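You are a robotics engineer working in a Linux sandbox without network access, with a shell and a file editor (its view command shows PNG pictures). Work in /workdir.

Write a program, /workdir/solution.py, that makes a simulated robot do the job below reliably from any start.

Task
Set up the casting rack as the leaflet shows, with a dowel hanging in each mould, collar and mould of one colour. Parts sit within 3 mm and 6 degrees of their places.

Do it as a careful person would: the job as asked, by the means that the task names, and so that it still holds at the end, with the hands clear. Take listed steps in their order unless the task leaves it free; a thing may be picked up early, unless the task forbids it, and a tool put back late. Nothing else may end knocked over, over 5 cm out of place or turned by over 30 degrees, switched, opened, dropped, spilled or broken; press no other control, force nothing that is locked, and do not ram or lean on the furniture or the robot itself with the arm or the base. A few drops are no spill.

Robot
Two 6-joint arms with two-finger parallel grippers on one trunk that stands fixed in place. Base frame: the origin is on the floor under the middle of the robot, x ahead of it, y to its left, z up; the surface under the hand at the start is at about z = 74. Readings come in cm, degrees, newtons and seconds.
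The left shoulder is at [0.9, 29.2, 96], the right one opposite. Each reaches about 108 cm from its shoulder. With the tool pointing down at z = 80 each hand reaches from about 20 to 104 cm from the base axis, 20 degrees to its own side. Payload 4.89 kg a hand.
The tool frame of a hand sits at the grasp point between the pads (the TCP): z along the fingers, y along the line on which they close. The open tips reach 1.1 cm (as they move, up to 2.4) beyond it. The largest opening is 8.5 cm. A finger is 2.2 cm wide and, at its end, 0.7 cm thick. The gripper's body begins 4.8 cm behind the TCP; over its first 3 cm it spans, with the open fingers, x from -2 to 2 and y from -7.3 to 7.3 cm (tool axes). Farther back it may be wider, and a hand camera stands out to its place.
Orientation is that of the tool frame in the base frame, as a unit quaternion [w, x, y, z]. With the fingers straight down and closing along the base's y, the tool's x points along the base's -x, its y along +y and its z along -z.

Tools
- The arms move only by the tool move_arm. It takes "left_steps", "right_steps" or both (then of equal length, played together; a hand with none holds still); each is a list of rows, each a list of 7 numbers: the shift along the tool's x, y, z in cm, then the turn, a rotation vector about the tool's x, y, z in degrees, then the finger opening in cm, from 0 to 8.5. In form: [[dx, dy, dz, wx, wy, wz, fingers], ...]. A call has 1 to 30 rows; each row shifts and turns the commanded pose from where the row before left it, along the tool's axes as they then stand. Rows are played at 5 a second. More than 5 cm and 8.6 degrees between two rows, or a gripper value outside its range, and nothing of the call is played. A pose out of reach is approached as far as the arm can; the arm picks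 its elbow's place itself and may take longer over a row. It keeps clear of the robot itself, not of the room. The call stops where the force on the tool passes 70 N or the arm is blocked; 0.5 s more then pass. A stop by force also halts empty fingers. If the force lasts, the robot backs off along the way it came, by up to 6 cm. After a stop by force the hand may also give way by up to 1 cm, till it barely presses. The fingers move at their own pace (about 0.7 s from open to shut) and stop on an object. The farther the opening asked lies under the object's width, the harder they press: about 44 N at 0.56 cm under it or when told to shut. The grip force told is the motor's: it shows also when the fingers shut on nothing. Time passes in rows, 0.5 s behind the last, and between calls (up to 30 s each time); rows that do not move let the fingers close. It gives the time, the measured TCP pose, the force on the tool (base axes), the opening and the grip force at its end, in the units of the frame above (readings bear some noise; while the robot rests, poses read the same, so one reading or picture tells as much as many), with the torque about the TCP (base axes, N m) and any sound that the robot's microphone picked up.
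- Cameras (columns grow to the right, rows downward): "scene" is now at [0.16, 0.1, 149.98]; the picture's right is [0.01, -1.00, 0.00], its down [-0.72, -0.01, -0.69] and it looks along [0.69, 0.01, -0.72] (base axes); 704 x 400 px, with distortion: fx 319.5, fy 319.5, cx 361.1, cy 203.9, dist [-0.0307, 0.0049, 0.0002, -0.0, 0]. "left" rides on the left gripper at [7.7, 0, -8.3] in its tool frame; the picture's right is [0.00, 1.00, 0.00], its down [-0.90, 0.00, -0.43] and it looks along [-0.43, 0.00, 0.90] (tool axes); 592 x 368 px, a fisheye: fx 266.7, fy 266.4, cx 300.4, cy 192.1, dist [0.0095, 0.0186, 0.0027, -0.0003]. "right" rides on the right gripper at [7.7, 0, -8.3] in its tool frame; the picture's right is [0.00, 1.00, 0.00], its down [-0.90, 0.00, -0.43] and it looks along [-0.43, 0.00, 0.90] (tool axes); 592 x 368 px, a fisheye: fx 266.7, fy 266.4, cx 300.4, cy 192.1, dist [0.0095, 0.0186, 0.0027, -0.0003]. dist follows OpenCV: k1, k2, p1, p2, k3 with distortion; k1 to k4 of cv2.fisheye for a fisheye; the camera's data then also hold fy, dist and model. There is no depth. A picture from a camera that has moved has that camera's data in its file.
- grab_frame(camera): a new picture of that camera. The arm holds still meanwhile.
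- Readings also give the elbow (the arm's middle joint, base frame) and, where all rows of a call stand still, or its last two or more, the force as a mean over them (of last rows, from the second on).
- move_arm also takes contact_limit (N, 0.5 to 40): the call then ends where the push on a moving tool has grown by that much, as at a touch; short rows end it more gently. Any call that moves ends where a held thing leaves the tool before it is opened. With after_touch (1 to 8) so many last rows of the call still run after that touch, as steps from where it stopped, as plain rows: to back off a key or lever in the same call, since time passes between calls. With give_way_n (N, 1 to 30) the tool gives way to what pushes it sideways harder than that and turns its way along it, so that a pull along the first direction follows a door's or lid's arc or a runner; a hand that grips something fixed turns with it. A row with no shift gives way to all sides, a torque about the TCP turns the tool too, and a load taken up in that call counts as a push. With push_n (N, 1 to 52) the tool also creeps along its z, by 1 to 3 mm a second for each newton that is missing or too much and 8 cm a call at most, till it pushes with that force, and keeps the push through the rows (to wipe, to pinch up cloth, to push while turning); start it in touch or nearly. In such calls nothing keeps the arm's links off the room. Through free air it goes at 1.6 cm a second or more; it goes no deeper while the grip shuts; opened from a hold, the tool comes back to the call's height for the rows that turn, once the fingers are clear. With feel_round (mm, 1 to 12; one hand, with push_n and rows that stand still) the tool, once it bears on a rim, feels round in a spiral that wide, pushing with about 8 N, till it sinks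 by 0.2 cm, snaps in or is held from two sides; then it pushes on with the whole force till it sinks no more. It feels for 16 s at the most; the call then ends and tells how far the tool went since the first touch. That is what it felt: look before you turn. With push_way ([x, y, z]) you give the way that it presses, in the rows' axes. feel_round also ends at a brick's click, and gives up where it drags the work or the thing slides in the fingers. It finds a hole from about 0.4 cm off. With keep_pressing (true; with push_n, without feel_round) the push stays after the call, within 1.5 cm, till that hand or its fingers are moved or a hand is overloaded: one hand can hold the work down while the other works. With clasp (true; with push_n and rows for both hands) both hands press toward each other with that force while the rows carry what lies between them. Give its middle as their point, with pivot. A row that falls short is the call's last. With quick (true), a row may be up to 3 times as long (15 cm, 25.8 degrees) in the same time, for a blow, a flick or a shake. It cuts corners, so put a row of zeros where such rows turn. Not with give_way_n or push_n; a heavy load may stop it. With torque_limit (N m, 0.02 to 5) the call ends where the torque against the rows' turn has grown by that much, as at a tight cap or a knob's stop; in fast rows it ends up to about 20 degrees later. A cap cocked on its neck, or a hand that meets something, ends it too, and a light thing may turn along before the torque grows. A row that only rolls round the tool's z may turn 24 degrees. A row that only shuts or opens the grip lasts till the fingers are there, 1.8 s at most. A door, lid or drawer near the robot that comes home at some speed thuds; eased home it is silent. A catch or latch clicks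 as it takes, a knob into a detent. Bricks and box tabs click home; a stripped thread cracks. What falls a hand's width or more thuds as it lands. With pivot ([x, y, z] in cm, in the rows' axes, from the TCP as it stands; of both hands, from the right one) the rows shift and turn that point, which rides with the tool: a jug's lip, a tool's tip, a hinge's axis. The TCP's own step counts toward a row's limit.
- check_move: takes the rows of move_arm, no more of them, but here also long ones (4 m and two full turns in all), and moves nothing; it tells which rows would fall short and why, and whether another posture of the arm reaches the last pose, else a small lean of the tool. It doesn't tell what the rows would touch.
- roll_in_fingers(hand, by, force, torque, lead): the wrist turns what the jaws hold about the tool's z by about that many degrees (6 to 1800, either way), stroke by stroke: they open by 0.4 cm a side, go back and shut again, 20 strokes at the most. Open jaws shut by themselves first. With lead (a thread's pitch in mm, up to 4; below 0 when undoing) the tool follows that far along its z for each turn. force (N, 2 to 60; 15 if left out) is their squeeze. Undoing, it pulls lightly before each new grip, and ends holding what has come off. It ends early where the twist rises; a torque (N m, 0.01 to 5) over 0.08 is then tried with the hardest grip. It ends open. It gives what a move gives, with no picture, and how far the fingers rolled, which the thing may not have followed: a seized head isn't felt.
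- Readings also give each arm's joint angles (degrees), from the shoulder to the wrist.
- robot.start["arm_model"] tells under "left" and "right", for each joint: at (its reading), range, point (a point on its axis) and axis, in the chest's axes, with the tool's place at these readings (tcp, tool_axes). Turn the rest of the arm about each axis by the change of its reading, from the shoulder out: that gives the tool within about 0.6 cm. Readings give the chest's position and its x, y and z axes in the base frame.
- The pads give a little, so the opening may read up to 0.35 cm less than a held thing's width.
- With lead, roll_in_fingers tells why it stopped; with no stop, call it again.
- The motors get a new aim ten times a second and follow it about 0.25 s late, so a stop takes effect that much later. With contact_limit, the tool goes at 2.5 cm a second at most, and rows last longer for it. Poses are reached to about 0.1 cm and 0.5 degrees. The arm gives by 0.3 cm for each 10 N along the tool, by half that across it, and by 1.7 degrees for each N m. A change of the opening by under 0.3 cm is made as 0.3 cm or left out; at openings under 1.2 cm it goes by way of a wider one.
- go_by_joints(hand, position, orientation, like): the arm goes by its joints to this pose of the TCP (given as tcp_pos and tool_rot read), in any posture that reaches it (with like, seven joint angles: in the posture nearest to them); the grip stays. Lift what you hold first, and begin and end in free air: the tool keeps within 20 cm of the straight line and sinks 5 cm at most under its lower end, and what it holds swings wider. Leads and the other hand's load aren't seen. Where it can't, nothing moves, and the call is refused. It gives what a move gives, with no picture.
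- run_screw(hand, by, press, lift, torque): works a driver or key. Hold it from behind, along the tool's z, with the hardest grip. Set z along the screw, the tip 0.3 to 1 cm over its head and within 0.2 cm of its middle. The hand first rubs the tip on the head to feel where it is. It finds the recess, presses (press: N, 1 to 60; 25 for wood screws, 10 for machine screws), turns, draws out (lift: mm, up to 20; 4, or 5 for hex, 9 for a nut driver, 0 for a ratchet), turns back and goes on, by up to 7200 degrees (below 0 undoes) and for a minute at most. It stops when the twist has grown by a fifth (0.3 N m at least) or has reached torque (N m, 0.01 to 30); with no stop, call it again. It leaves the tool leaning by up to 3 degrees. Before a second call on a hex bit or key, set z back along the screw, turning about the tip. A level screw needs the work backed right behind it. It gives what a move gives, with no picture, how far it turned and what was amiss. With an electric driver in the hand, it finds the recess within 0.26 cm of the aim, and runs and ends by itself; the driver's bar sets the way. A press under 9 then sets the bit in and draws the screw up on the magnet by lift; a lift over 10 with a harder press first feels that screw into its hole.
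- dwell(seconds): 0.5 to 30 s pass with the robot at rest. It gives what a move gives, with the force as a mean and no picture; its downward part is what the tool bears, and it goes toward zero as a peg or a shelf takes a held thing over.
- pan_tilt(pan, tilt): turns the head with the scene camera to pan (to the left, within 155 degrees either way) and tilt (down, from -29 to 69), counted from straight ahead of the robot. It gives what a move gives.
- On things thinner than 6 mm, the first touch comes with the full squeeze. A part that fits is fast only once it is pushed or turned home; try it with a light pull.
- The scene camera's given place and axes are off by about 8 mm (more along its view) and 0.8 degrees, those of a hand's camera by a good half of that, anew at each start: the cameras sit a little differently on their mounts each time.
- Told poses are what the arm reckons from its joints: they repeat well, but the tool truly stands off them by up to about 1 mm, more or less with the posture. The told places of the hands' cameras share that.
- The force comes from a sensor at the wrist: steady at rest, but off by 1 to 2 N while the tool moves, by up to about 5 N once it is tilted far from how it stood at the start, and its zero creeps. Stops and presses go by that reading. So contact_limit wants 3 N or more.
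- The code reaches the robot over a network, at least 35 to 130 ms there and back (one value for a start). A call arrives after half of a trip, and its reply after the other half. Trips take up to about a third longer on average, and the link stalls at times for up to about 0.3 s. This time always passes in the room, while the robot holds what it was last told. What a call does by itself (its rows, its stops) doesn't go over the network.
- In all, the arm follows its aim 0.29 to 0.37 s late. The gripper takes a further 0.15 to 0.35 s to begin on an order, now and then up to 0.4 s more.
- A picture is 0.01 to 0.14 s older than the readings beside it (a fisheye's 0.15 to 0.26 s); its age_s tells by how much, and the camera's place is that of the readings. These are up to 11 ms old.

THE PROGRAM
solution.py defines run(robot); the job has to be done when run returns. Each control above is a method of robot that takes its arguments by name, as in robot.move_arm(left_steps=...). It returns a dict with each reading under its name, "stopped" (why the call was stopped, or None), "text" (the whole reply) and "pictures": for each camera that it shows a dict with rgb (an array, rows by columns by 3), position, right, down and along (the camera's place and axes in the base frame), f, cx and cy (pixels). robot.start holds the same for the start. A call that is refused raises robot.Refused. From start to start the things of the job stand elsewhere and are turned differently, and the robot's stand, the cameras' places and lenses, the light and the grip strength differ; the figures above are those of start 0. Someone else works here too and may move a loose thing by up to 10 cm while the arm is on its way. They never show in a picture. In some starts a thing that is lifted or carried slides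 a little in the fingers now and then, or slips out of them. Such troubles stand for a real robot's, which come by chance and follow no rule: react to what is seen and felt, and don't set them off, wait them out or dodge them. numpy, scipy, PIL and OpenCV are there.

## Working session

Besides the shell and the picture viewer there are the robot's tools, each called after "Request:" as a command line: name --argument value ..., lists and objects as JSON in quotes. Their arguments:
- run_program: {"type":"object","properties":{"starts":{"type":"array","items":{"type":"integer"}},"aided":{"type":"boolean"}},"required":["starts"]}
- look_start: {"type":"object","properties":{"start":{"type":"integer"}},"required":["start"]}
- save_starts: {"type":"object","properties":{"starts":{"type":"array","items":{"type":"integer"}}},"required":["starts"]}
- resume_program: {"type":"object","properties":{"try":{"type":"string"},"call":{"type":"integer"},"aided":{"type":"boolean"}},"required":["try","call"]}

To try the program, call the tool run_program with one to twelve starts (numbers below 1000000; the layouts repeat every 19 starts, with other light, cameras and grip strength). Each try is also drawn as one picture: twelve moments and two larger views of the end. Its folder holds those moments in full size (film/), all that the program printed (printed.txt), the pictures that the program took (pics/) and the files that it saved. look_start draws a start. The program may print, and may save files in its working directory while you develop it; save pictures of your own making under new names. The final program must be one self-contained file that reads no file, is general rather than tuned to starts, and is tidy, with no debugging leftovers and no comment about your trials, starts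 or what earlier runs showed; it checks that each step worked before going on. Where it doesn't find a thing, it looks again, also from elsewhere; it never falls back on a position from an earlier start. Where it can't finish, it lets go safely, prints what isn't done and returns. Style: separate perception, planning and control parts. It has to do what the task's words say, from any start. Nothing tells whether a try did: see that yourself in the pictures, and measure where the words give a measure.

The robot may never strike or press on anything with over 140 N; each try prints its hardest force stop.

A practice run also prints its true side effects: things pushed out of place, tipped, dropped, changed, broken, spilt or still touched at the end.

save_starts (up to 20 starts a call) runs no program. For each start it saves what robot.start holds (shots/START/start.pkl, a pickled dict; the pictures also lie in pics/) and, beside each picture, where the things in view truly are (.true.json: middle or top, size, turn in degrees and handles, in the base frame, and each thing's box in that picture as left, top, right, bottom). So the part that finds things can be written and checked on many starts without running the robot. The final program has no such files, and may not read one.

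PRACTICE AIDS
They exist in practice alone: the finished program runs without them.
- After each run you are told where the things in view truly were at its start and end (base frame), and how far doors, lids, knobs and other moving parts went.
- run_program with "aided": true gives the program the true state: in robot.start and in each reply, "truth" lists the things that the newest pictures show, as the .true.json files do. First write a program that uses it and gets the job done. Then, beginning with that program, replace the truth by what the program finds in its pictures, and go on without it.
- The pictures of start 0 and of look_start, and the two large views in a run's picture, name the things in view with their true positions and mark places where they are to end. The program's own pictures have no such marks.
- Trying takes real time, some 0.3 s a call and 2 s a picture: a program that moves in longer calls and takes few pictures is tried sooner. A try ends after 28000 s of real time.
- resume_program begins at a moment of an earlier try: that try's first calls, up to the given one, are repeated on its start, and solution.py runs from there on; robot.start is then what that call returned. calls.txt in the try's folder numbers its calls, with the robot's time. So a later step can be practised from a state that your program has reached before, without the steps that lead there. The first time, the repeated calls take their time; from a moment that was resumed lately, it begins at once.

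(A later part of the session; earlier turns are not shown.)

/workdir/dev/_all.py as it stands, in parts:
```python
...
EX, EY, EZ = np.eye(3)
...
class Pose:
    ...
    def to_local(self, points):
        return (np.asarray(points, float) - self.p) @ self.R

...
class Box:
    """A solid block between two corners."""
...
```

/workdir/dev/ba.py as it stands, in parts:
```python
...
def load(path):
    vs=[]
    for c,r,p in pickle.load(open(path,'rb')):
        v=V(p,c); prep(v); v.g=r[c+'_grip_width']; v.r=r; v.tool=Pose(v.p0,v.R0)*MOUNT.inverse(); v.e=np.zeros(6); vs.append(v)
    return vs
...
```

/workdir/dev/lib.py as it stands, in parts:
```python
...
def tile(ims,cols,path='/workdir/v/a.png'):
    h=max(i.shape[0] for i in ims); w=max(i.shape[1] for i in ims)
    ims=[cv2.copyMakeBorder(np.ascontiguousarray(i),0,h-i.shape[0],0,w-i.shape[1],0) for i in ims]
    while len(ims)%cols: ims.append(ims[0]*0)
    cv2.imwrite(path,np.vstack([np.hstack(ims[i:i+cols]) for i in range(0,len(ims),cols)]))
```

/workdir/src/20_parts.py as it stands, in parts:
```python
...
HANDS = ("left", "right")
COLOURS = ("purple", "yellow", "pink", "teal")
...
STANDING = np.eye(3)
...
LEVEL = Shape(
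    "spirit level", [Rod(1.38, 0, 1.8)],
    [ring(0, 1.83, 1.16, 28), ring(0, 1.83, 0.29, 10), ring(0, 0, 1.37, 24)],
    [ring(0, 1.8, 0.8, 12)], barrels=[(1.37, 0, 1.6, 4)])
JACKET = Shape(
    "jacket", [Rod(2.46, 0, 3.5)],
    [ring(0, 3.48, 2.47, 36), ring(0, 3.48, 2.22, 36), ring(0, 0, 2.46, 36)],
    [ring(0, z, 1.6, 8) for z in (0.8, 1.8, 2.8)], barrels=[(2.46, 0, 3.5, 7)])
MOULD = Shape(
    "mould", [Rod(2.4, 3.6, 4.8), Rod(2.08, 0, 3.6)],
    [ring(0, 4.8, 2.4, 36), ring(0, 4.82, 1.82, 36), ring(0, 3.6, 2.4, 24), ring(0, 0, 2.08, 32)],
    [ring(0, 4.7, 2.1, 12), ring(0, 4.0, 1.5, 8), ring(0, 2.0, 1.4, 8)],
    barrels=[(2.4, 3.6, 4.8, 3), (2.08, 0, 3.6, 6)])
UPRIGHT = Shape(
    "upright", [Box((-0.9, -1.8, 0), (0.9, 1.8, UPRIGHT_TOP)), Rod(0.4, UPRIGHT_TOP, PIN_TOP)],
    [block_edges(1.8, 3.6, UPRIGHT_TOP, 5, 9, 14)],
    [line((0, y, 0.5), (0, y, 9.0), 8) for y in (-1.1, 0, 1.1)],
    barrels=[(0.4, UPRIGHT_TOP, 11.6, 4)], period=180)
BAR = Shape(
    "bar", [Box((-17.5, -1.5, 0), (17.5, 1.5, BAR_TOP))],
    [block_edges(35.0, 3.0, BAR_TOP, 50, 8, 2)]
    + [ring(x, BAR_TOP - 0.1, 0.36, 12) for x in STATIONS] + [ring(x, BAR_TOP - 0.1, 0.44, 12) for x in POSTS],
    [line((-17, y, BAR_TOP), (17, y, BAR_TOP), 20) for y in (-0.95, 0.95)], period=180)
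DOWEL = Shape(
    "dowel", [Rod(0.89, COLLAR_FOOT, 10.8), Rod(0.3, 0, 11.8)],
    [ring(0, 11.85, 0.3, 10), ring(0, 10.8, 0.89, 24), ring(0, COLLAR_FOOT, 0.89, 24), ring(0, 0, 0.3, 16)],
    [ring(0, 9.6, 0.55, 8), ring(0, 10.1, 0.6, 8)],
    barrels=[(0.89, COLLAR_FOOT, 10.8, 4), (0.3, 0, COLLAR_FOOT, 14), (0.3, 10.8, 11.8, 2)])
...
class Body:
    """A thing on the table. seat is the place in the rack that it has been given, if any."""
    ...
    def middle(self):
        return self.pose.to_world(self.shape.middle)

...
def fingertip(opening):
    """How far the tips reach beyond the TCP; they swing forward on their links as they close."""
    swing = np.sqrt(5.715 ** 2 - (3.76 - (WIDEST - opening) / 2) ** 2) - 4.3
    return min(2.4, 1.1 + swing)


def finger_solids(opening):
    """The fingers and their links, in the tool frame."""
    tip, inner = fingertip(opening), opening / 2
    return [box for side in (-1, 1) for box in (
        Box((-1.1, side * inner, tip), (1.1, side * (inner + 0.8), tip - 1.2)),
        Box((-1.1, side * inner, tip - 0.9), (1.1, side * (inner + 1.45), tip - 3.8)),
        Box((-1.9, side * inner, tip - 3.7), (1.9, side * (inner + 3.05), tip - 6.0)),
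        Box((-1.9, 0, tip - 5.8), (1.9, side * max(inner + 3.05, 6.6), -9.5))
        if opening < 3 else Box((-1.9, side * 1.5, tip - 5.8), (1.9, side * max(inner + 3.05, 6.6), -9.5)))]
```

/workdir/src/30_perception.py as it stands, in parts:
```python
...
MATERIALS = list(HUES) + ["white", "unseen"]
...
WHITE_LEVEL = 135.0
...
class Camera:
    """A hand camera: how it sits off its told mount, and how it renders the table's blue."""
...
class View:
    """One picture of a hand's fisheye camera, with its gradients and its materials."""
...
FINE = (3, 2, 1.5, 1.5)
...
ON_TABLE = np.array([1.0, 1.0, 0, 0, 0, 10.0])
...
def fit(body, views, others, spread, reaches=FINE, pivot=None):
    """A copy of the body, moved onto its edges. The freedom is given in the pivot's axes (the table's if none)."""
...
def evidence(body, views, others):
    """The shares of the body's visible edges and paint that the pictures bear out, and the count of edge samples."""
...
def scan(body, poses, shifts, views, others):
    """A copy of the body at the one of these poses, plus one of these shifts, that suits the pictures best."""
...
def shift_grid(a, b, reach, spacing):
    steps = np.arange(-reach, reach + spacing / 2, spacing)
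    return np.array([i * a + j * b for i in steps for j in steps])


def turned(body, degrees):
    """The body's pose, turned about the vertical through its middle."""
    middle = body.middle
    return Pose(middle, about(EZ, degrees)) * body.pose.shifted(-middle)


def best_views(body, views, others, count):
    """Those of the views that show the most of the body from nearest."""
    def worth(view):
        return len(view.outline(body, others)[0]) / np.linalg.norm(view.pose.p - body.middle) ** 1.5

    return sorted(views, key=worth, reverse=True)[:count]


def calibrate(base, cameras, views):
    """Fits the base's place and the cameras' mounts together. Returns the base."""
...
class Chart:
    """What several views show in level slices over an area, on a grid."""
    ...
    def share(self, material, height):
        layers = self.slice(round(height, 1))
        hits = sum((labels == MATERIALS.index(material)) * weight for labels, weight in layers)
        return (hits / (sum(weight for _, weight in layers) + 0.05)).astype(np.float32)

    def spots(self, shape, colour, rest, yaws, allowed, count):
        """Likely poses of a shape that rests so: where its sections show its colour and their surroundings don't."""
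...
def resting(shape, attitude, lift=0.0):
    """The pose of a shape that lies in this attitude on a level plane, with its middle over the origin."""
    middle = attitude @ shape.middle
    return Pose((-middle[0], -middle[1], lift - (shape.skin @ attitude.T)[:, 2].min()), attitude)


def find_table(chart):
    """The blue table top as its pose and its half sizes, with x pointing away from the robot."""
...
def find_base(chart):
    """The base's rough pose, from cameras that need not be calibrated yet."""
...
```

```bash
cd /workdir; cat src/30_perception.py; cat dev/lib.py; cat dev/t1.py; cat solution.py
```

```text
# ---------------------------------------------------------------------------
# Perception: pictures
# ---------------------------------------------------------------------------

# Each material is a stretch in the plane of log(red / green) and log(blue / green), from lit to shaded.
HUES = {
    "table": ((-0.19, 0.17), (-0.27, 0.23)),
    "grey": ((-0.10, 0.11), (-0.11, 0.15)),
    "neutral": ((0.0, 0.0), (-0.02, 0.02)),
    "pine": ((0.08, -0.19), (0.24, -0.47)),
    "board": ((0.13, -0.12), (0.20, -0.20)),
    "walnut": ((0.26, -0.23), (0.44, -0.46)),
    "lime": ((-0.14, -0.55), (-0.24, -1.5)),
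    "yellow": ((0.14, -0.8), (0.28, -2.2)),
    "teal": ((-0.62, 0.03), (-2.2, 0.05)),
    "purple": ((0.18, 0.32), (0.8, 1.15)),
    "pink": ((0.40, 0.19), (1.0, 0.42)),
}
MATERIALS = list(HUES) + ["white", "unseen"]
HUE_RANGE, HUE_STEP = 2.5, 0.01
TABLE_RGB = np.array([76.5, 95.0, 115.3], np.float32)
WHITE_LEVEL = 135.0


def hue_table():
    """The nearest material for every pair of colour ratios."""
    axis = np.arange(-HUE_RANGE, HUE_RANGE + HUE_STEP / 2, HUE_STEP)
    grid = np.stack(np.meshgrid(axis, axis, indexing="ij"), -1)
    gaps = []
    for a, b in np.array(list(HUES.values())):
        share = np.clip((grid - a) @ (b - a) / np.dot(b - a, b - a), 0, 1)
        gaps.append(np.linalg.norm(grid - a - share[..., None] * (b - a), axis=-1))
    return np.argmin(gaps, axis=0).astype(np.uint8)


HUE_TABLE = hue_table()


def sample(image, pixels, mode=cv2.INTER_LINEAR):
    """The image's values at a two-dimensional array of pixel positions."""
    return cv2.remap(image, pixels.astype(np.float32), None, mode, borderMode=cv2.BORDER_REPLICATE)


class Camera:
    """A hand camera: how it sits off its told mount, and how it renders the table's blue."""

    def __init__(self):
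        self.error = Pose()
        self.table_rgb = None

    def balance(self, image):
        """The picture scaled so that the table has its reference colour."""
        pixels = image[::3, ::3].reshape(-1, 3)
        first = self.table_rgb is None
        if first:
            blueness = np.log((pixels[:, 2] + 5) / (pixels[:, 0] + 5))
            bluish = (pixels[:, 1] > pixels[:, 0]) & (pixels[:, 2] > 1.08 * pixels[:, 1]) & (pixels[:, 1] > 40)
            chosen = pixels[bluish & (blueness > 0.24)]
            self.table_rgb = np.median(chosen, axis=0) if len(chosen) > 200 else TABLE_RGB
        table = pixels[classify(pixels * TABLE_RGB / self.table_rgb) == MATERIALS.index("table")]
        if len(table) > 0.06 * len(pixels):
            seen = np.median(table, axis=0)
            cast = self.table_rgb / self.table_rgb[1]
            self.table_rgb = seen[1] * (cast + (1.0 if first else 0.15) * (seen / seen[1] - cast))
        return image * (TABLE_RGB / self.table_rgb).astype(np.float32)


def classify(image):
    logs = np.log(image + 8)
    red, blue = [np.round((np.clip(logs[..., k] - logs[..., 1], -HUE_RANGE, HUE_RANGE) + HUE_RANGE) / HUE_STEP)
                 .astype(int) for k in (0, 2)]
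    labels = HUE_TABLE[red, blue]
    pale = np.isin(labels, [MATERIALS.index("neutral"), MATERIALS.index("grey")])
    labels[pale & (image[..., 1] > WHITE_LEVEL)] = MATERIALS.index("white")
    return labels


class View:
    """One picture of a hand's fisheye camera, with its gradients and its materials."""

    LENS_CIRCLE = 1.08

    def __init__(self, picture, camera, opening):
        u, _, vt = np.linalg.svd(np.stack([picture["right"], picture["down"], picture["along"]], 1))
        self.told = Pose(picture["position"], u @ vt)
        self.tool = self.told * CAMERA_MOUNT.inverse()
        self.camera, self.opening = camera, opening
        self.focal = np.array([picture["f"], picture["fy"]], float)
        self.centre = np.array([picture["cx"], picture["cy"]], float)
        self.distortion = np.array(picture["dist"], float)
        raw = np.asarray(picture["rgb"], np.float32)
        self.size = np.array(raw.shape[1::-1])
        self.image = camera.balance(cv2.GaussianBlur(raw, (0, 0), 0.6))
        self.labels = classify(cv2.GaussianBlur(self.image, (0, 0), 0.9))
        self.gx = cv2.Sobel(self.image, cv2.CV_32F, 1, 0, ksize=3) / 8
        self.gy = cv2.Sobel(self.image, cv2.CV_32F, 0, 1, ksize=3) / 8
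        tensor = np.stack([(a * b).sum(-1) for a, b in ((self.gx, self.gx), (self.gx, self.gy), (self.gy, self.gy))], -1)
        tensor = cv2.GaussianBlur(tensor, (0, 0), 0.8)
        self.edginess = tensor / (tensor[..., :1] + tensor[..., 2:] + 25.0)

    @property
    def pose(self):
        return self.told * self.camera.error

    def project(self, points):
        local = self.pose.to_local(points)
        side = np.hypot(local[..., 0], local[..., 1]) + 1e-9
        angle = np.arctan2(side, local[..., 2])
        bent = angle * np.polyval(np.r_[self.distortion[::-1], 1.0], angle ** 2)
        return local[..., :2] * (bent / side)[..., None] * self.focal + self.centre

    def shows(self, points, bodies=(), margin=0.25):
        """Which points lie in the picture, hidden neither by the fingers nor by these bodies."""
        pixels, eye = self.project(points), self.pose.p
        shown = (pixels > 4).all(1) & (pixels < self.size - 5).all(1)
        shown &= np.linalg.norm((pixels - self.centre) / self.focal, axis=1) < self.LENS_CIRCLE
        for pose, solids in [(self.tool, finger_solids(self.opening))] + [(b.pose, b.shape.solids) for b in bodies]:
            local, local_eye = pose.to_local(points), pose.to_local(eye)
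            for solid in solids:
                shown &= ~solid.hides(local, local_eye, margin)
        return shown

    def materials(self, points, bodies=()):
        found = sample(self.labels, self.project(points)[None], cv2.INTER_NEAREST)[0] if len(points) < 30000 else None
        return np.where(self.shows(points, bodies, 0.1), found, MATERIALS.index("unseen"))

    def outline(self, body, others):
        """The visible edge samples of a body: points in its own frame, their pixels and the edges' normals there."""
        eye = body.pose.to_local(self.pose.p)
        edges = body.shape.edges(eye)
        lifted = edges[:, :3] + 0.25 * unit(eye - edges[:, :3])
        shown = self.shows(body.pose.to_world(lifted), others, 0.15)
        for solid in body.shape.solids:
            shown &= ~solid.hides(lifted, eye, -0.02)
        points, tangents = edges[shown, :3], edges[shown, 3:]
        pixels = self.project(body.pose.to_world(points))
        along = unit(self.project(body.pose.to_world(points + 0.01 * tangents)) - pixels)
        return points, pixels, along[:, ::-1] * (1, -1)

    def nearest_edges(self, pixels, normals, reach):
        """For each sample the offset along its normal to the likeliest edge, and a weight from 0 to 1."""
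        steps = np.arange(-reach - 0.5, reach + 0.51, 0.5)
        slope = 0
        for aside in (-1, 0, 1):
            spots = (pixels + aside * normals[:, ::-1] * (-1, 1))[:, None] + steps[:, None] * normals[:, None]
            slope = slope + sum(sample(gradient, spots, cv2.INTER_CUBIC) * normals[:, k, None, None]
                                for k, gradient in enumerate((self.gx, self.gy)))
        strength = np.linalg.norm(slope, axis=2) / 3
        before, here, after = strength[:, :-2], strength[:, 1:-1], strength[:, 2:]
        merit = ((here >= before) & (here > after)) * np.sqrt(here) * np.exp(-(steps[1:-1] / reach) ** 2)
        best = np.arange(len(pixels)), merit.argmax(1)
        bend = np.minimum(before[best] - 2 * here[best] + after[best], -1e-6)
        offsets = steps[1:-1][best[1]] + np.clip(0.25 * (before[best] - after[best]) / bend, -0.5, 0.5)
        return offsets, (merit[best] > 0) * np.clip((here[best] - 1.0) / 4.0, 0, 1)


# ---------------------------------------------------------------------------
# Perception: fitting the parts' edges to the pictures
# ---------------------------------------------------------------------------

PIXEL_NOISE = 0.8
FINE = (3, 2, 1.5, 1.5)
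COARSE = (6, 4, 3, 2, 1.5, 1.5)
ON_TABLE = np.array([1.0, 1.0, 0, 0, 0, 10.0])

Evidence = namedtuple("Evidence", "edges paint count")


def adjust(apply, spread, body, views, others, reaches):
    """Finds the step for apply() that lays the body's edges on those of the pictures.

    spread is how far each component of the step is expected to go; components with none stay at zero.
    """
    free = np.flatnonzero(spread)
    prior = np.diag(1 / spread[free] ** 2)
    step = np.zeros(len(spread))
    for reach in reaches:
        apply(step)
        matches = []
        for view in views:
            points, pixels, normals = view.outline(body, others)
            if len(points):
                matches.append((view, points, pixels, normals, *view.nearest_edges(pixels, normals, reach)))
        if not matches:
            break
        offsets, trust = [np.concatenate([match[k] for match in matches]) for k in (4, 5)]
        slopes = []
        for k in free:
            apply(step + 1e-3 * np.eye(len(step))[k])
            slopes.append(np.concatenate([((view.project(body.pose.to_world(points)) - pixels) * normals).sum(1)
                                          for view, points, pixels, normals, _, _ in matches]) / 1e-3)
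        slopes = np.stack(slopes, 1)
        change = np.zeros(len(free))
        for scale in (0.6 * reach, 0.35 * reach, 0.3 * reach):
            weights = trust / (1 + ((offsets - slopes @ change) / scale) ** 2) / PIXEL_NOISE ** 2
            change = np.linalg.solve(slopes.T @ (slopes * weights[:, None]) + prior,
                                     slopes.T @ (weights * offsets) - prior @ step[free])
        step[free] += change
    apply(step)
    return step


def fit(body, views, others, spread, reaches=FINE, pivot=None):
    """A copy of the body, moved onto its edges. The freedom is given in the pivot's axes (the table's if none)."""
    pivot = pivot or Pose(body.middle)
    moved, carried = body.at(body.pose), pivot.inverse() * body.pose

    def apply(step):
        moved.pose = pivot.nudged(step) * carried

    adjust(apply, np.asarray(spread, float), moved, views, others, reaches)
    return moved


def evidence(body, views, others):
    """The shares of the body's visible edges and paint that the pictures bear out, and the count of edge samples."""
    hits, paint = [np.zeros(0)], [np.zeros(0)]
    for view in views:
        _, pixels, normals = view.outline(body, others)
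        if len(pixels):
            offsets, trust = view.nearest_edges(pixels, normals, 2)
            hits.append(np.minimum(1, 2 * trust) * (np.abs(offsets) < 1.0))
        found = view.materials(body.pose.to_world(body.shape.painted), others)
        paint.append(found[found != MATERIALS.index("unseen")] == MATERIALS.index(body.colour))
    hits, paint = np.concatenate(hits), np.concatenate(paint)
    return Evidence(hits.sum() / max(len(hits), 1), (paint.sum() + 0.5) / (len(paint) + 1), len(hits))


def convincing(found):
    return found.count >= 20 and found.edges > 0.55 and found.paint > 0.45


def scan(body, poses, shifts, views, others):
    """A copy of the body at the one of these poses, plus one of these shifts, that suits the pictures best."""
    best, best_score = body, -np.inf
    for pose in poses:
        trial = body.at(pose)
        edge_sum, edge_count, paint_sum, paint_count = np.zeros(len(shifts)), 10, 0, 2
        for view in views:
            points, _, normals = view.outline(trial, others)
            if len(points):
                tensor = sample(view.edginess, view.project(pose.to_world(points) + shifts[:, None]))
                across = np.stack([normals[:, 0] ** 2 - 0.3, 2 * normals.prod(1), normals[:, 1] ** 2 - 0.3], 1)
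                edge_sum, edge_count = edge_sum + (tensor * across).sum((1, 2)), edge_count + len(points)
            painted = pose.to_world(body.shape.painted)
            painted = painted[view.shows(painted, others, 0.1)]
            if len(painted):
                found = sample(view.labels, view.project(painted + shifts[:, None]), cv2.INTER_NEAREST)
                paint_sum = paint_sum + (found == MATERIALS.index(body.colour)).sum(1)
                paint_count += len(painted)
        scores = edge_sum / edge_count + 0.4 * paint_sum / paint_count
        if scores.max() > best_score:
            best, best_score = body.at(pose.shifted(shifts[scores.argmax()])), scores.max()
    return best


def shift_grid(a, b, reach, spacing):
    steps = np.arange(-reach, reach + spacing / 2, spacing)
    return np.array([i * a + j * b for i in steps for j in steps])


def turned(body, degrees):
    """The body's pose, turned about the vertical through its middle."""
    middle = body.middle
    return Pose(middle, about(EZ, degrees)) * body.pose.shifted(-middle)


def best_views(body, views, others, count):
    """Those of the views that show the most of the body from nearest."""
    def worth(view):
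        return len(view.outline(body, others)[0]) / np.linalg.norm(view.pose.p - body.middle) ** 1.5

    return sorted(views, key=worth, reverse=True)[:count]


def calibrate(base, cameras, views):
    """Fits the base's place and the cameras' mounts together. Returns the base."""
    first, errors = base.pose, [camera.error for camera in cameras]
    moved = base.at(first)

    def apply(step):
        moved.pose = first.nudged(step[:6])
        for k, camera in enumerate(cameras):
            camera.error = errors[k].nudged(step[6 * k + 6:6 * k + 12])

    spread = np.r_[ON_TABLE, np.tile([0.6, 0.6, 0.6, 0.5, 0.5, 0.5], len(cameras))]
    adjust(apply, spread, moved, views, (), (16, 14, 12, 10, 8, 6, 4, 3, 2, 2))
    return moved


# ---------------------------------------------------------------------------
# Perception: searching the table
# ---------------------------------------------------------------------------

class Chart:
    """What several views show in level slices over an area, on a grid."""

    CELL = 0.5

    def __init__(self, views, low, high):
        self.views = views
        self.origin = np.array(low, float)
        axes = [np.arange(a, b, self.CELL) for a, b in zip(low, high)]
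        self.cells = np.stack(np.meshgrid(*axes, indexing="ij"), -1)
        self.slices = {}

    def slice(self, height):
        """For each view the material that it shows at each cell, and how much that counts."""
        if height not in self.slices:
            points = np.dstack([self.cells, np.full(self.cells.shape[:2], TABLE_Z + height)])
            self.slices[height] = [
                (sample(view.labels, view.project(points), cv2.INTER_NEAREST),
                 view.shows(points.reshape(-1, 3)).reshape(points.shape[:2])
                 * (30 / np.linalg.norm(points - view.pose.p, axis=-1)) ** 2) for view in self.views]
        return self.slices[height]

    def share(self, material, height):
        layers = self.slice(round(height, 1))
        hits = sum((labels == MATERIALS.index(material)) * weight for labels, weight in layers)
        return (hits / (sum(weight for _, weight in layers) + 0.05)).astype(np.float32)

    def spots(self, shape, colour, rest, yaws, allowed, count):
        """Likely poses of a shape that rests so: where its sections show its colour and their surroundings don't."""
        heights = rest.to_world(shape.painted)[:, 2]
        heights = np.unique(np.round(np.percentile(heights, (15, 50, 85)), 1))
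        steps = self.CELL * np.arange(-int(shape.radius / self.CELL) - 4, int(shape.radius / self.CELL) + 5)
        patch = np.stack(np.meshgrid(steps, steps, [0.0], indexing="ij"), -1)[:, :, 0]
        shares = [self.share(colour, height) for height in heights]
        poses = [Pose(R=about(EZ, yaw)) * rest for yaw in yaws]
        scores = np.zeros((len(poses),) + self.cells.shape[:2])
        for score, pose in zip(scores, poses):
            for height, share in zip(heights, shares):
                gap = shape.distance(pose.to_local(patch + (height - 0.1) * EZ))
                inside, around = gap < 0.05, (gap > 0.4) & (gap < 1.5)
                kernel = inside / max(inside.sum(), 1) - 0.7 * around / around.sum()
                score += cv2.filter2D(share, -1, kernel.astype(np.float32)) / len(heights)
        best = scores.max(0) * allowed
        peaks = np.argwhere((best == ndimage.maximum_filter(best, 7)) & (best > 0.12))
        peaks = sorted(map(tuple, peaks), key=lambda cell: -best[cell])[:count]
        return [poses[scores[:, i, j].argmax()].shifted(np.r_[self.cells[i, j], TABLE_Z]) for i, j in peaks]


class Clutter:
    """Low things of no concern to the job, as a patch of cells that is kept clear of."""

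    def __init__(self, chart, taken):
        self.origin = chart.origin
        self.gaps = (ndimage.distance_transform_edt(~taken) - 0.5) * Chart.CELL if taken.any() else taken + 99.0

    def distance(self, points):
        cells = np.moveaxis((points[..., :2] - self.origin) / Chart.CELL, -1, 0)
        side = ndimage.map_coordinates(self.gaps, cells, order=1, mode="nearest")
        above = points[..., 2] - TABLE_Z - LOW_CLUTTER_TOP
        return np.hypot(np.maximum(side, 0), np.maximum(above, 0)) + np.minimum(np.maximum(side, above), 0)


def resting(shape, attitude, lift=0.0):
    """The pose of a shape that lies in this attitude on a level plane, with its middle over the origin."""
    middle = attitude @ shape.middle
    return Pose((-middle[0], -middle[1], lift - (shape.skin @ attitude.T)[:, 2].min()), attitude)


def find_table(chart):
    """The blue table top as its pose and its half sizes, with x pointing away from the robot."""
    blue = ndimage.binary_opening(chart.share("table", 0.0) > 0.5, iterations=2)
    regions, count = ndimage.label(ndimage.binary_dilation(blue, iterations=4))
    if not count:
        return None
    cells = chart.cells[blue & (regions == 1 + np.bincount(regions[regions > 0] - 1).argmax())]
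    frame = Pose.flat(0, 0, TABLE_Z, wrap(cv2.minAreaRect(cells.astype(np.float32))[2], 90))
    low, high = np.percentile(cells @ frame.R[:2, :2], (0.1, 99.9), axis=0)
    return frame * Pose(np.r_[(low + high) / 2, 0]), (high - low) / 2 + Chart.CELL


def read_labels(base, views):
    """The colour of the label at each station of the base, and how clearly the least clear one shows."""
    votes = np.zeros((len(STATIONS), len(COLOURS)))
    for station, x in enumerate(RACK_MIDDLE + STATIONS):
        points = base.pose.to_world(line((x - 1.5, LABEL_Y, BASE_TOP), (x + 1.5, LABEL_Y, BASE_TOP), 6)[:, :3])
        found = np.concatenate([view.materials(points) for view in views])
        found = found[found != MATERIALS.index("unseen")]
        votes[station] = [(found == MATERIALS.index(colour)).sum() / max(len(found), 1) for colour in COLOURS]
    stations = np.arange(len(STATIONS))
    order = max(itertools.permutations(stations), key=lambda order: votes[stations, order].sum())
    return [COLOURS[k] for k in order], votes[stations, order].min()


def find_base(chart):
    """The base's rough pose, from cameras that need not be calibrated yet."""
    best, best_score = None, 0.0
    everywhere = np.ones(chart.cells.shape[:2])
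    for pose in chart.spots(BASE, "pine", resting(BASE, STANDING), np.arange(0, 180, 3), everywhere, 3):
        for half_turn in (0, 180):
            base = Body(BASE, pose * Pose.flat(0, 0, 0, half_turn), "pine")
            score = 0
            for view in best_views(base, chart.views, (), 2):
                seen = scan(base, [turned(base, a) for a in (-3, 0, 3)], shift_grid(EX, EY, 2.0, 0.4), [view], ())
                score += read_labels(seen, [view])[1] + evidence(seen, [view], ()).paint
            if score > best_score:
                best, best_score = base, score
    return best if best_score > 1.2 else None
import glob,pickle,time,sys,os
_src=''.join(open(f).read()+'\n\n' for f in sorted(glob.glob('/workdir/src/*.py')))
open('/workdir/dev/_all.py','w').write(_src)
exec(compile(_src,'/workdir/dev/_all.py','exec'))
PAL=dict(table=(200,120,60),grey=(60,60,60),neutral=(130,130,130),pine=(120,200,240),board=(90,120,150),walnut=(20,40,140),lime=(0,255,0),yellow=(0,230,255),teal=(180,180,0),purple=(160,0,120),pink=(180,100,255),white=(255,255,255),unseen=(0,0,0))
def labimg(v): return np.array([PAL[m] for m in MATERIALS],np.uint8)[v.labels][::-1,::-1]
def overlay(v,bodies,sc=2,around=None,size=150,others=None):
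    im=cv2.resize(np.clip(v.image[...,::-1],0,255).astype(np.uint8),None,fx=sc,fy=sc,interpolation=cv2.INTER_CUBIC)
    for b in bodies:
        p,u,n=v.outline(b,[o for o in (bodies if others is None else others) if o is not b])
        if not len(u): continue
        off,w=v.nearest_edges(u,n,2)
        for a,o,ww in zip(u,off,w): cv2.circle(im,tuple(np.round((a+.5)*sc-.5).astype(int).tolist()),1,(0,255,0) if ww>.3 and abs(o)<1 else (0,0,255),-1)
    if around is not None:
        x,y=(v.project(np.array(around,float))*sc).astype(int); h=int(size*sc/2)
        x=np.clip(x,0,im.shape[1]); y=np.clip(y,0,im.shape[0])
        im=cv2.copyMakeBorder(im,h,h,h,h,0)[y:y+2*h,x:x+2*h]
    return np.ascontiguousarray(im[::-1,::-1])
def tile(ims,cols,path='/workdir/v/a.png'):
    h=max(i.shape[0] for i in ims); w=max(i.shape[1] for i in ims)
    ims=[cv2.copyMakeBorder(np.ascontiguousarray(i),0,h-i.shape[0],0,w-i.shape[1],0) for i in ims]
    while len(ims)%cols: ims.append(ims[0]*0)
    cv2.imwrite(path,np.vstack([np.hstack(ims[i:i+cols]) for i in range(0,len(ims),cols)]))
from lib import *
ims=[]
for s in range(6):
    L=pickle.load(open(f'runs/005_start{s}/log.pkl','rb'))[:12]
    cams={h:Camera() for h in HANDS}; t=time.time()
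    vs=[View(p,cams[c],8.5) for c,r,p,_ in L]; t1=time.time()
    ch=Chart(vs[:2],(35,-70),(120,75)); b=find_base(ch); t2=time.time()
    p0=b.pose
    b=calibrate(b,list(cams.values()),vs); t3=time.time()
    tb=find_table(Chart(vs,(35,-70),(120,75)))
    print(s,p0.p,round(p0.yaw),b.pose.p.round(2),round(b.pose.yaw,2),np.round(evidence(b,vs,()),2),read_labels(b,vs),[Pose().step_to(c.error).round(2) for c in cams.values()],tb[0].p.round(1),round(tb[0].yaw,1),tb[1].round(1),np.round([t1-t,t2-t1,t3-t2,time.time()-t3],1))
    ims+=[cv2.resize(labimg(vs[i]),None,fx=.66,fy=.66,interpolation=cv2.INTER_NEAREST) for i in (0,3,7,10)]
tile(ims,4)
import numpy as np, cv2, pickle
from scipy.spatial.transform import Rotation as Rot
def Rq(q): return Rot.from_quat([q[1],q[2],q[3],q[0]]).as_matrix()
DOWN=np.diag([-1.,1,-1])
def ori(yaw=0,pitch=0,roll=0):
    return Rot.from_euler('z',yaw,degrees=True).as_matrix()@Rot.from_euler('y',-pitch,degrees=True).as_matrix()@Rot.from_euler('x',roll,degrees=True).as_matrix()@DOWN
class B:
    def __init__(s,robot): s.r=robot; s.last=robot.start; s.log=[]; s.cmd={h:s.pose(h) for h in('left','right')}
    def pose(s,h): return np.array(s.last[h+'_tcp_pos']),Rq(s.last[h+'_tool_rot'])
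    def go(s,h,p,R,g=8.5,tail=2,**kw):
        p0,R0=s.cmd[h]; p=np.array(p,float)
        rv=Rot.from_matrix(R0.T@R).as_rotvec()
        n=int(max(1,np.ceil(np.linalg.norm(p-p0)/4),np.ceil(np.degrees(np.linalg.norm(rv))/8)))
        rows=[];Rc=R0
        for i in range(n):
            rows.append(list(Rc.T@(p-p0)/n)+list(np.degrees(rv)/n)+[g])
            Rc=Rc@Rot.from_rotvec(rv/n).as_matrix()
        rows+=[[0]*6+[g]]*tail
        rows=[[float(x) for x in r] for r in rows]
        s.last=s.r.move_arm(**{h+'_steps':rows},**kw)
        s.cmd[h]=(p,R)
        if np.linalg.norm(s.pose(h)[0]-p)>.4: print('short',h,p,s.pose(h)[0]); s.cmd[h]=s.pose(h)
    def pic(s,c):
        r=s.r.grab_frame(camera=c)
        s.log.append((c,{k:v for k,v in s.last.items() if k!='pictures'},r['pictures'][c],r.get('truth')))
def run(robot):
    b=B(robot)
    base=[t for t in robot.start['truth'] if 'base' in t['name']][0]; bx,by,_=base['centre']
    b.go('left',[58,35,108],ori()); b.pic('left')
    b.go('right',[58,-28,108],ori()); b.pic('right')
    for h,s in(('left',1),('right',-1)):
        o='right' if s>0 else 'left'
        b.go(o,[55,-s*48,104],ori())
        b.go(h,[bx+12,by+s*33,98],ori()); b.pic(h)
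        b.go(h,[bx-8,by+s*33,96],ori()); b.pic(h)
        b.go(h,[bx-2,by+s*8+5,91],ori(80)); b.pic(h)
        b.go(h,[bx-3,by+s*8,97],ori()); b.pic(h)
        b.go(h,[bx-2,by+s*8-5,91],ori(-80)); b.pic(h)
        b.go(h,[58,by+s*30,104],ori())
    if abs(by-5.2)<.01:
        b.go('right',[60,-25,110],ori(90,50))
        for yaw,g in((0,8.5),(90,8.5),(90,2),(45,5)):
            b.go('left',[60,2,100],ori(yaw),g,5); b.pic('right')
    pickle.dump(b.log,open('log.pkl','wb'))
```

View /workdir/start0/pics/000_scene.png

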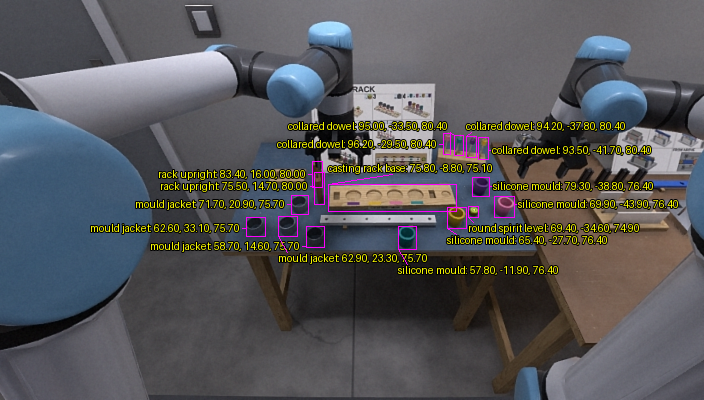

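```bash
cd /workdir; nproc; free -g | head -2; python3 - <<'E'
import pickle,json,glob
for s in (0,5):
    L=pickle.load(open(f'runs/005_start{s}/log.pkl','rb'))
    st=pickle.load(open(f'shots/{s}/start.pkl','rb'))
    print(st.keys())
    for f in sorted(glob.glob(f'shots/{s}/pics/*scene*.true.json')):
        d=json.load(open(f))
        for t in (d if isinstance(d,list) else d['things']): print({k:v for k,v in t.items() if k!='box'})
    break
print(st['arm_model']['left'])
E
```

```text
2
               total        used        free      shared  buff/cache   available
Mem:               3           0           3           0           0           3
dict_keys(['stopped', 'text', 't', 'left_tcp_pos', 'left_tool_rot', 'left_force', 'left_moment', 'left_grip_width', 'left_finger_force', 'left_joint angles', 'left_elbow', 'right_tcp_pos', 'right_tool_rot', 'right_force', 'right_moment', 'right_grip_width', 'right_finger_force', 'right_joint angles', 'right_elbow', 'chest position', 'chest axes', 'head pan, tilt', 'pictures', 'arm_model'])
{'name': 'casting rack base', 'centre': [75.8, -8.8, 75.1], 'size': [40.6, 9.6, 2.2], 'yaw': -89.0, 'tilt': 0, 'foot_top_z': [74.0, 76.2]}
{'name': 'round spirit level', 'centre': [69.4, -34.6, 74.9], 'size': [2.8, 2.8, 1.8], 'yaw': 159.0, 'tilt': 0, 'foot_top_z': [74.0, 75.8]}
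{'name': 'mould jacket', 'centre': [71.7, 20.9, 75.7], 'size': [4.9, 4.9, 3.5], 'yaw': 26.0, 'tilt': 0, 'foot_top_z': [74.0, 77.5]}
{'name': 'silicone mould', 'centre': [79.3, -38.8, 76.4], 'size': [4.7, 4.7, 4.8], 'yaw': -175.0, 'tilt': 0, 'foot_top_z': [74.0, 78.8]}
{'name': 'collared dowel', 'centre': [94.2, -37.8, 80.4], 'size': [1.8, 1.8, 11.8], 'yaw': 77.0, 'tilt': 2, 'foot_top_z': [74.5, 86.3]}
{'name': 'mould jacket', 'centre': [62.6, 33.1, 75.7], 'size': [4.9, 4.9, 3.5], 'yaw': -4.0, 'tilt': 0, 'foot_top_z': [74.0, 77.5]}
{'name': 'silicone mould', 'centre': [65.4, -27.7, 76.4], 'size': [4.7, 4.7, 4.8], 'yaw': -34.0, 'tilt': 0, 'foot_top_z': [74.0, 78.8]}
{'name': 'collared dowel', 'centre': [93.5, -41.7, 80.4], 'size': [1.8, 1.8, 11.8], 'yaw': 77.0, 'tilt': 2, 'foot_top_z': [74.5, 86.3]}
{'name': 'mould jacket', 'centre': [58.7, 14.6, 75.7], 'size': [4.9, 4.9, 3.5], 'yaw': 39.0, 'tilt': 0, 'foot_top_z': [74.0, 77.5]}
{'name': 'silicone mould', 'centre': [69.9, -43.9, 76.4], 'size': [4.7, 4.7, 4.8], 'yaw': 109.0, 'tilt': 0, 'foot_top_z': [74.0, 78.8]}
{'name': 'collared dowel', 'centre': [96.2, -29.5, 80.4], 'size': [1.8, 1.8, 11.8], 'yaw': 77.0, 'tilt': 2, 'foot_top_z': [74.5, 86.3]}
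{'name': 'mould jacket', 'centre': [62.9, 23.3, 75.7], 'size': [4.9, 4.9, 3.5], 'yaw': 38.0, 'tilt': 0, 'foot_top_z': [74.0, 77.5]}
{'name': 'silicone mould', 'centre': [57.8, -11.9, 76.4], 'size': [4.7, 4.7, 4.8], 'yaw': 102.0, 'tilt': 0, 'foot_top_z': [74.0, 78.8]}
{'name': 'collared dowel', 'centre': [95.0, -33.5, 80.4], 'size': [1.8, 1.8, 11.8], 'yaw': 77.0, 'tilt': 1, 'foot_top_z': [74.5, 86.3]}
{'name': 'rack upright', 'centre': [83.4, 16.0, 80.0], 'size': [1.8, 3.6, 12.0], 'yaw': -98.0, 'tilt': 0, 'foot_top_z': [74.0, 86.0]}
{'name': 'rack upright', 'centre': [75.5, 14.7, 80.0], 'size': [1.8, 3.6, 12.0], 'yaw': -77.0, 'tilt': 0, 'foot_top_z': [74.0, 86.0]}
{'at': [21.85, 20.7, 0.0, 83.14, 103.85, 89.99, 21.9], 'range': [[-170.0, 170.0], [-95.0, 112.0], [0.0, 0.0], [2.0, 164.0], [-66.0, 273.0], [-170.0, 170.0], [-175.0, 175.0]], 'point': [[6.0, 42.0, 0.0], [0.86, 29.19, 0.0], [0.86, 29.19, 0.0], [19.68, 35.76, 39.76], [55.01, 21.59, 30.38], [50.28, 9.8, 30.38], [59.56, 6.08, 20.38]], 'axis': [[0.0, 0.0, -1.0], [0.3722, 0.9281, 0.0], [0.0, 0.0, 0.0], [0.3722, 0.9281, 0.0], [-0.3722, -0.9281, 0.0], [0.9281, -0.3722, 0.0002], [-0.0001, 0.0003, 1.0]], 'slides': [False, False, False, False, False, False, False], 'tcp': [59.57, 6.07, 6.18], 'tool_axes': [[-1.0, -0.0008, -0.0001], [-0.0008, 1.0, -0.0003], [0.0001, -0.0003, -1.0]]}
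```

```bash
cd /workdir; python3 - <<'E'
import re
s=open('src/30_perception.py').read()
s=s.replace("""cv2.INTER_NEAREST)[0] if len(points) < 30000 else None""","""cv2.INTER_NEAREST)[0]""")
s=s.replace("""    labels[pale & (image[..., 1] > WHITE_LEVEL)] = MATERIALS.index("white")
""","""    labels[pale & (image[..., 1] > WHITE_LEVEL)] = MATERIALS.index("white")
    labels[(labels == MATERIALS.index("table")) & (image[..., 1] < DARK_LEVEL)] = MATERIALS.index("grey")
""")
s=s.replace("WHITE_LEVEL = 135.0","DARK_LEVEL, WHITE_LEVEL = 45.0, 135.0")
open('src/30_perception.py','w').write(s)
s=open('src/20_parts.py').read()
s=s[:s.index("def finger_solids")]+'''def finger_solids(opening):
    """The fingers and their links, in the tool frame."""
    tip, inner = fingertip(opening), opening / 2
    return [box for side in (-1, 1) for box in (
        Box((-1.1, side * inner, tip), (1.1, side * (inner + 0.8), tip - 1.2)),
        Box((-1.1, side * inner, tip - 0.9), (1.1, side * (inner + 1.45), tip - 3.8)),
        Box((-1.9, side * inner, tip - 3.7), (1.9, side * (inner + 3.05), tip - 6.0)),
        Box((-1.9, side * min(inner, 1.5), tip - 5.8), (1.9, side * max(inner + 3.05, 6.6), -9.5)))]
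'''
open('src/20_parts.py','w').write(s)
E
cat > dev/t2.py <<'E'
from lib import *
def survey(s):
    L=pickle.load(open(f'runs/005_start{s}/log.pkl','rb'))[:12]
    cams={h:Camera() for h in HANDS}
    vs=[View(p,cams[c],8.5) for c,r,p,_ in L]
    b=find_base(Chart(vs[:2],(35,-70),(120,75)))
    b=calibrate(b,list(cams.values()),vs)
    T={}
    for *_,t in L:
        for x in t or []: T[(x['name'],tuple(x['centre']))]=x
    return vs,b,list(T.values())
NAME={'jacket':'mould jacket','mould':'silicone mould','dowel':'collared dowel','upright':'rack upright','spirit level':'round spirit level'}
if __name__=='__main__':
  KIT=[(UPRIGHT,"walnut",2,0)]+[(DOWEL,c,1,.5) for c in COLOURS]+[(MOULD,c,1,0) for c in COLOURS]+[(JACKET,"grey",4,0),(LEVEL,"lime",1,0),(BAR,"white",1,1.2),(BAR,"white",1,0)]
  for s in map(int,sys.argv[1:]):
    vs,b,T=survey(s); t=time.time()
    ch=Chart(vs,(35,-70),(120,75)); tp,half=find_table(ch)
    allowed=(np.abs(tp.to_local(np.dstack([ch.cells,ch.cells[...,:1]*0]))[...,:2])<half).all(-1)
    others=[b]
    for shape,col,n,lift in KIT:
        yaws=[0] if not shape.period else np.arange(0,180,3 if shape is BAR else 15)
        res=[]
        for pose in ch.spots(shape,col,resting(shape,STANDING,lift),yaws,allowed,n+2):
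            body=Body(shape,pose,col); near=best_views(body,vs,others,3)
            ys=[0] if not shape.period else ((-3,-1.5,0,1.5,3) if shape is BAR else np.arange(-90,90,10))
            body=scan(body,[turned(body,a) for a in ys],shift_grid(EX,EY,1.2,0.2),near,others)
            sp=ON_TABLE*[1,1,1,1,1,bool(shape.period)]+([0,0,0,2,2,0] if shape is DOWEL else 0)
            body=fit(body,near,others,sp,FINE)
            e=evidence(body,near,others); res.append((e.edges+.5*e.paint,body,e,np.linalg.norm(body.pose.p-pose.p)))
        res.sort(key=lambda r:-r[0]); out=''
        for k,(sc,body,e,d) in enumerate(res[:n+1]):
            tt=[x for x in T if x['name']==NAME.get(shape.name)]
            err=min([np.hypot(*(body.middle[:2]-x['centre'][:2])) for x in tt]) if tt else -1
            out+=f" {'*' if k<n else ' '}[{err:.2f} e{e.edges:.2f} p{e.paint:.2f} n{e.count} d{d:.1f}]"
            if k<n and shape is not BAR: others.append(body)
        print(s,col,shape.name,out)
    print(time.time()-t)
E
python3 dev/t2.py 0 1 2
```

```text
0 walnut upright  *[0.13 e0.90 p0.99 n268 d0.3] *[0.03 e0.84 p0.99 n252 d0.1]
0 purple dowel  *[0.11 e0.76 p0.97 n261 d0.5]  [42.60 e0.45 p0.26 n157 d0.4]
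0 yellow dowel  *[0.10 e0.79 p0.97 n267 d0.3]  [30.36 e0.27 p0.56 n270 d0.6]
0 pink dowel  *[0.26 e0.79 p0.99 n237 d0.7]  [24.75 e0.34 p0.58 n275 d0.4]
0 teal dowel  *[0.05 e0.78 p0.97 n250 d0.2]  [39.06 e0.28 p0.85 n268 d0.6]
0 purple mould  *[0.08 e0.86 p0.99 n312 d0.3]  [21.41 e0.41 p0.24 n253 d1.2]
0 yellow mould  *[0.02 e0.89 p0.99 n327 d0.2]  [17.44 e0.39 p0.12 n252 d1.4]
0 pink mould  *[0.05 e0.89 p0.99 n335 d0.2]  [15.43 e0.39 p0.25 n268 d1.3]
0 teal mould  *[0.09 e0.84 p0.99 n330 d0.2]  [13.46 e0.36 p0.24 n255 d1.3]
0 grey jacket  *[0.05 e0.95 p0.92 n308 d0.2] *[0.07 e0.88 p0.95 n288 d0.2] *[0.10 e0.93 p0.86 n305 d0.4] *[0.01 e0.85 p0.99 n310 d0.4]  [26.50 e0.36 p0.71 n247 d1.2]
0 lime spirit level  *[0.03 e0.56 p0.99 n176 d0.2]  [27.79 e0.39 p0.34 n176 d0.5]
0 white bar  *[-1.00 e0.89 p0.99 n513 d0.1]  [-1.00 e0.39 p0.95 n531 d0.8]
0 white bar  *[-1.00 e0.51 p0.99 n522 d0.5]  [-1.00 e0.49 p0.94 n534 d0.1]
9.968163251876831
1 walnut upright  *[0.11 e0.97 p0.99 n265 d0.3] *[0.07 e0.86 p0.99 n270 d0.3]
1 purple dowel  *[0.05 e0.74 p0.95 n285 d0.4]  [11.68 e0.32 p0.34 n244 d2.0]
1 yellow dowel  *[0.26 e0.83 p0.97 n277 d0.5]  [21.61 e0.29 p0.66 n277 d1.4]
1 pink dowel  *[0.07 e0.81 p0.99 n259 d0.4]  [31.03 e0.26 p0.85 n261 d0.3]
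1 teal dowel  *[0.02 e0.79 p0.95 n276 d0.2]  [27.21 e0.30 p0.61 n258 d0.8]
1 purple mould  *[0.06 e0.81 p0.99 n315 d0.1]  [29.23 e0.34 p0.25 n255 d1.2]
1 yellow mould  *[0.05 e0.89 p0.99 n336 d0.2]  [23.73 e0.36 p0.25 n249 d1.2]
1 pink mould  *[0.06 e0.88 p0.99 n335 d0.3]  [18.34 e0.34 p0.17 n263 d1.4]
1 teal mould  *[0.03 e0.90 p0.99 n321 d0.2]  [12.63 e0.21 p0.18 n275 d1.4]
1 grey jacket  *[0.08 e0.96 p0.98 n311 d0.4] *[0.10 e0.94 p0.99 n286 d0.4] *[0.06 e0.90 p0.99 n272 d0.2] *[0.12 e0.91 p0.83 n307 d0.3]  [25.74 e0.24 p0.77 n284 d0.1]
1 lime spirit level  *[0.06 e0.79 p0.99 n174 d0.1]  [12.09 e0.50 p0.45 n174 d0.8]
1 white bar  *[-1.00 e0.81 p1.00 n627 d0.2]  [-1.00 e0.53 p0.73 n602 d1.2]
1 white bar  *[-1.00 e0.42 p1.00 n582 d0.3]  [-1.00 e0.43 p0.96 n534 d0.3]
9.81351613998413
2 walnut upright  *[0.06 e0.92 p0.99 n175 d0.6] *[0.12 e0.90 p0.99 n233 d0.1]
2 purple dowel  *[0.05 e0.85 p0.91 n273 d0.4]  [17.48 e0.44 p0.66 n273 d1.0]
2 yellow dowel  *[0.05 e0.88 p0.95 n274 d0.1]  [12.21 e0.41 p0.66 n243 d0.9]
2 pink dowel  *[0.23 e0.85 p0.97 n279 d0.4]  [25.10 e0.48 p0.66 n226 d1.3]
2 teal dowel  *[0.03 e0.84 p0.91 n273 d0.6]  [24.40 e0.41 p0.99 n253 d0.8]
2 purple mould  *[0.05 e0.90 p0.99 n336 d0.3]  [25.74 e0.38 p0.27 n252 d1.2]
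2 yellow mould  *[0.04 e0.92 p0.99 n308 d0.2]  [20.28 e0.38 p0.24 n252 d1.2]
2 pink mould  *[0.05 e0.93 p0.99 n301 d0.2]  [14.96 e0.44 p0.20 n268 d1.3]
2 teal mould  *[0.06 e0.92 p0.99 n331 d0.1]  [15.54 e0.37 p0.17 n271 d1.6]
2 grey jacket  *[0.04 e0.95 p0.95 n307 d0.2] *[0.03 e0.94 p0.98 n310 d0.1] *[0.05 e0.93 p0.97 n310 d0.1] *[0.09 e0.92 p0.98 n310 d0.0]  [28.21 e0.39 p0.90 n265 d0.1]
2 lime spirit level  *[0.17 e0.76 p0.99 n175 d0.4]  [36.03 e0.48 p0.39 n174 d0.4]
2 white bar  *[-1.00 e0.96 p1.00 n560 d0.1]  [-1.00 e0.67 p0.60 n581 d1.4]
2 white bar  *[-1.00 e0.59 p0.95 n490 d0.1]  [-1.00 e0.53 p1.00 n567 d0.5]
10.009861707687378
```

```bash
cd /workdir; python3 dev/t2.py 3 4 5 | grep -v mould | cut -c1-190
```

```text
3 walnut upright  *[0.11 e0.89 p0.99 n269 d0.6] *[0.09 e0.84 p0.91 n273 d0.4]  [5.08 e0.42 p0.04 n238 d1.3]
3 purple dowel  *[0.15 e0.82 p0.95 n261 d0.1]  [32.34 e0.41 p0.79 n245 d0.5]
3 yellow dowel  *[0.25 e0.83 p0.93 n277 d0.2]  [22.57 e0.39 p0.66 n270 d0.4]
3 pink dowel  *[0.08 e0.83 p0.97 n277 d0.4]  [28.90 e0.51 p0.98 n186 d1.4]
3 teal dowel  *[0.09 e0.81 p0.95 n275 d0.5]  [21.64 e0.43 p0.66 n257 d1.8]
3 grey jacket  *[0.08 e0.94 p0.98 n271 d0.1] *[0.02 e0.88 p0.99 n254 d0.2] *[0.08 e0.86 p0.99 n286 d0.1] *[0.02 e0.82 p0.98 n312 d0.1]  [15.35 e0.37 p0.92 n271 d0.7]
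3 lime spirit level  *[0.06 e0.83 p0.88 n174 d0.3]  [17.13 e0.51 p0.26 n166 d0.7]
3 white bar  *[-1.00 e0.98 p0.99 n508 d0.3]  [-1.00 e0.66 p0.73 n549 d1.1]
3 white bar  *[-1.00 e0.65 p0.76 n559 d1.0]  [-1.00 e0.52 p1.00 n513 d0.5]
11.33912205696106
4 walnut upright  *[0.08 e0.89 p0.99 n268 d0.3] *[0.10 e0.80 p0.90 n267 d0.4]
4 purple dowel  *[0.07 e0.85 p0.95 n272 d0.2]  [14.54 e0.24 p0.66 n273 d0.7]
4 yellow dowel  *[0.09 e0.82 p0.91 n274 d0.1]  [10.49 e0.25 p0.81 n281 d0.9]
4 pink dowel  *[0.12 e0.80 p0.95 n256 d0.1]  [16.18 e0.35 p0.98 n210 d0.5]
4 teal dowel  *[0.14 e0.88 p0.93 n250 d0.5]  [7.34 e0.31 p0.62 n272 d1.4]
4 grey jacket  *[0.03 e0.90 p0.97 n310 d0.1] *[0.05 e0.92 p0.91 n307 d0.3] *[0.01 e0.84 p0.99 n314 d0.4] *[0.08 e0.81 p0.82 n312 d0.3]  [36.56 e0.28 p0.68 n277 d0.3]
4 lime spirit level  *[0.10 e0.97 p0.99 n175 d0.2]
4 white bar  *[-1.00 e0.92 p1.00 n646 d0.2]  [-1.00 e0.40 p0.96 n475 d0.2]
4 white bar  *[-1.00 e0.39 p1.00 n650 d0.2]  [-1.00 e0.43 p0.80 n606 d0.4]
10.616682767868042
5 walnut upright  *[0.06 e0.88 p0.99 n265 d0.3] *[0.08 e0.84 p0.99 n179 d0.3]
5 purple dowel  *[0.17 e0.85 p0.93 n266 d0.2]  [24.51 e0.35 p0.62 n251 d0.3]
5 yellow dowel  *[0.13 e0.84 p0.95 n275 d0.2]  [12.47 e0.25 p0.89 n226 d0.4]
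5 pink dowel  *[0.03 e0.80 p0.95 n274 d0.1]  [22.99 e0.37 p0.74 n201 d0.6]
5 teal dowel  *[0.09 e0.84 p0.91 n260 d0.1]  [17.13 e0.34 p0.66 n229 d0.6]
5 grey jacket  *[0.10 e0.90 p0.99 n311 d0.3] *[0.10 e0.81 p0.99 n311 d0.3] *[0.11 e0.84 p0.94 n297 d0.1] *[0.07 e0.72 p0.99 n314 d0.3]  [39.83 e0.28 p0.57 n293 d0.6]
5 lime spirit level  *[0.08 e0.83 p0.99 n176 d0.2]
5 white bar  *[-1.00 e0.56 p0.99 n651 d0.6]  [-1.00 e0.39 p0.86 n508 d0.2]
5 white bar  *[-1.00 e0.45 p0.97 n657 d0.1]  [-1.00 e0.40 p0.91 n515 d0.8]
10.496175527572632
```

```bash
cd /workdir; cat > dev/t3.py <<'E'
from t2 import *
ims=[]
for s in range(6):
    vs,b,T=survey(s)
    ch=Chart(vs,(35,-70),(120,75))
    a=np.dstack([ch.share('table',0.0),ch.share('white',0.0)+ch.share('neutral',0.),ch.share('white',0.0)])
    ims.append(cv2.resize((a*255).clip(0,255).astype(np.uint8)[::-1,::-1],None,fx=1.7,fy=1.7,interpolation=cv2.INTER_NEAREST))
tile(ims,3)
E
python3 dev/t3.py
```

```text
(no output)
```

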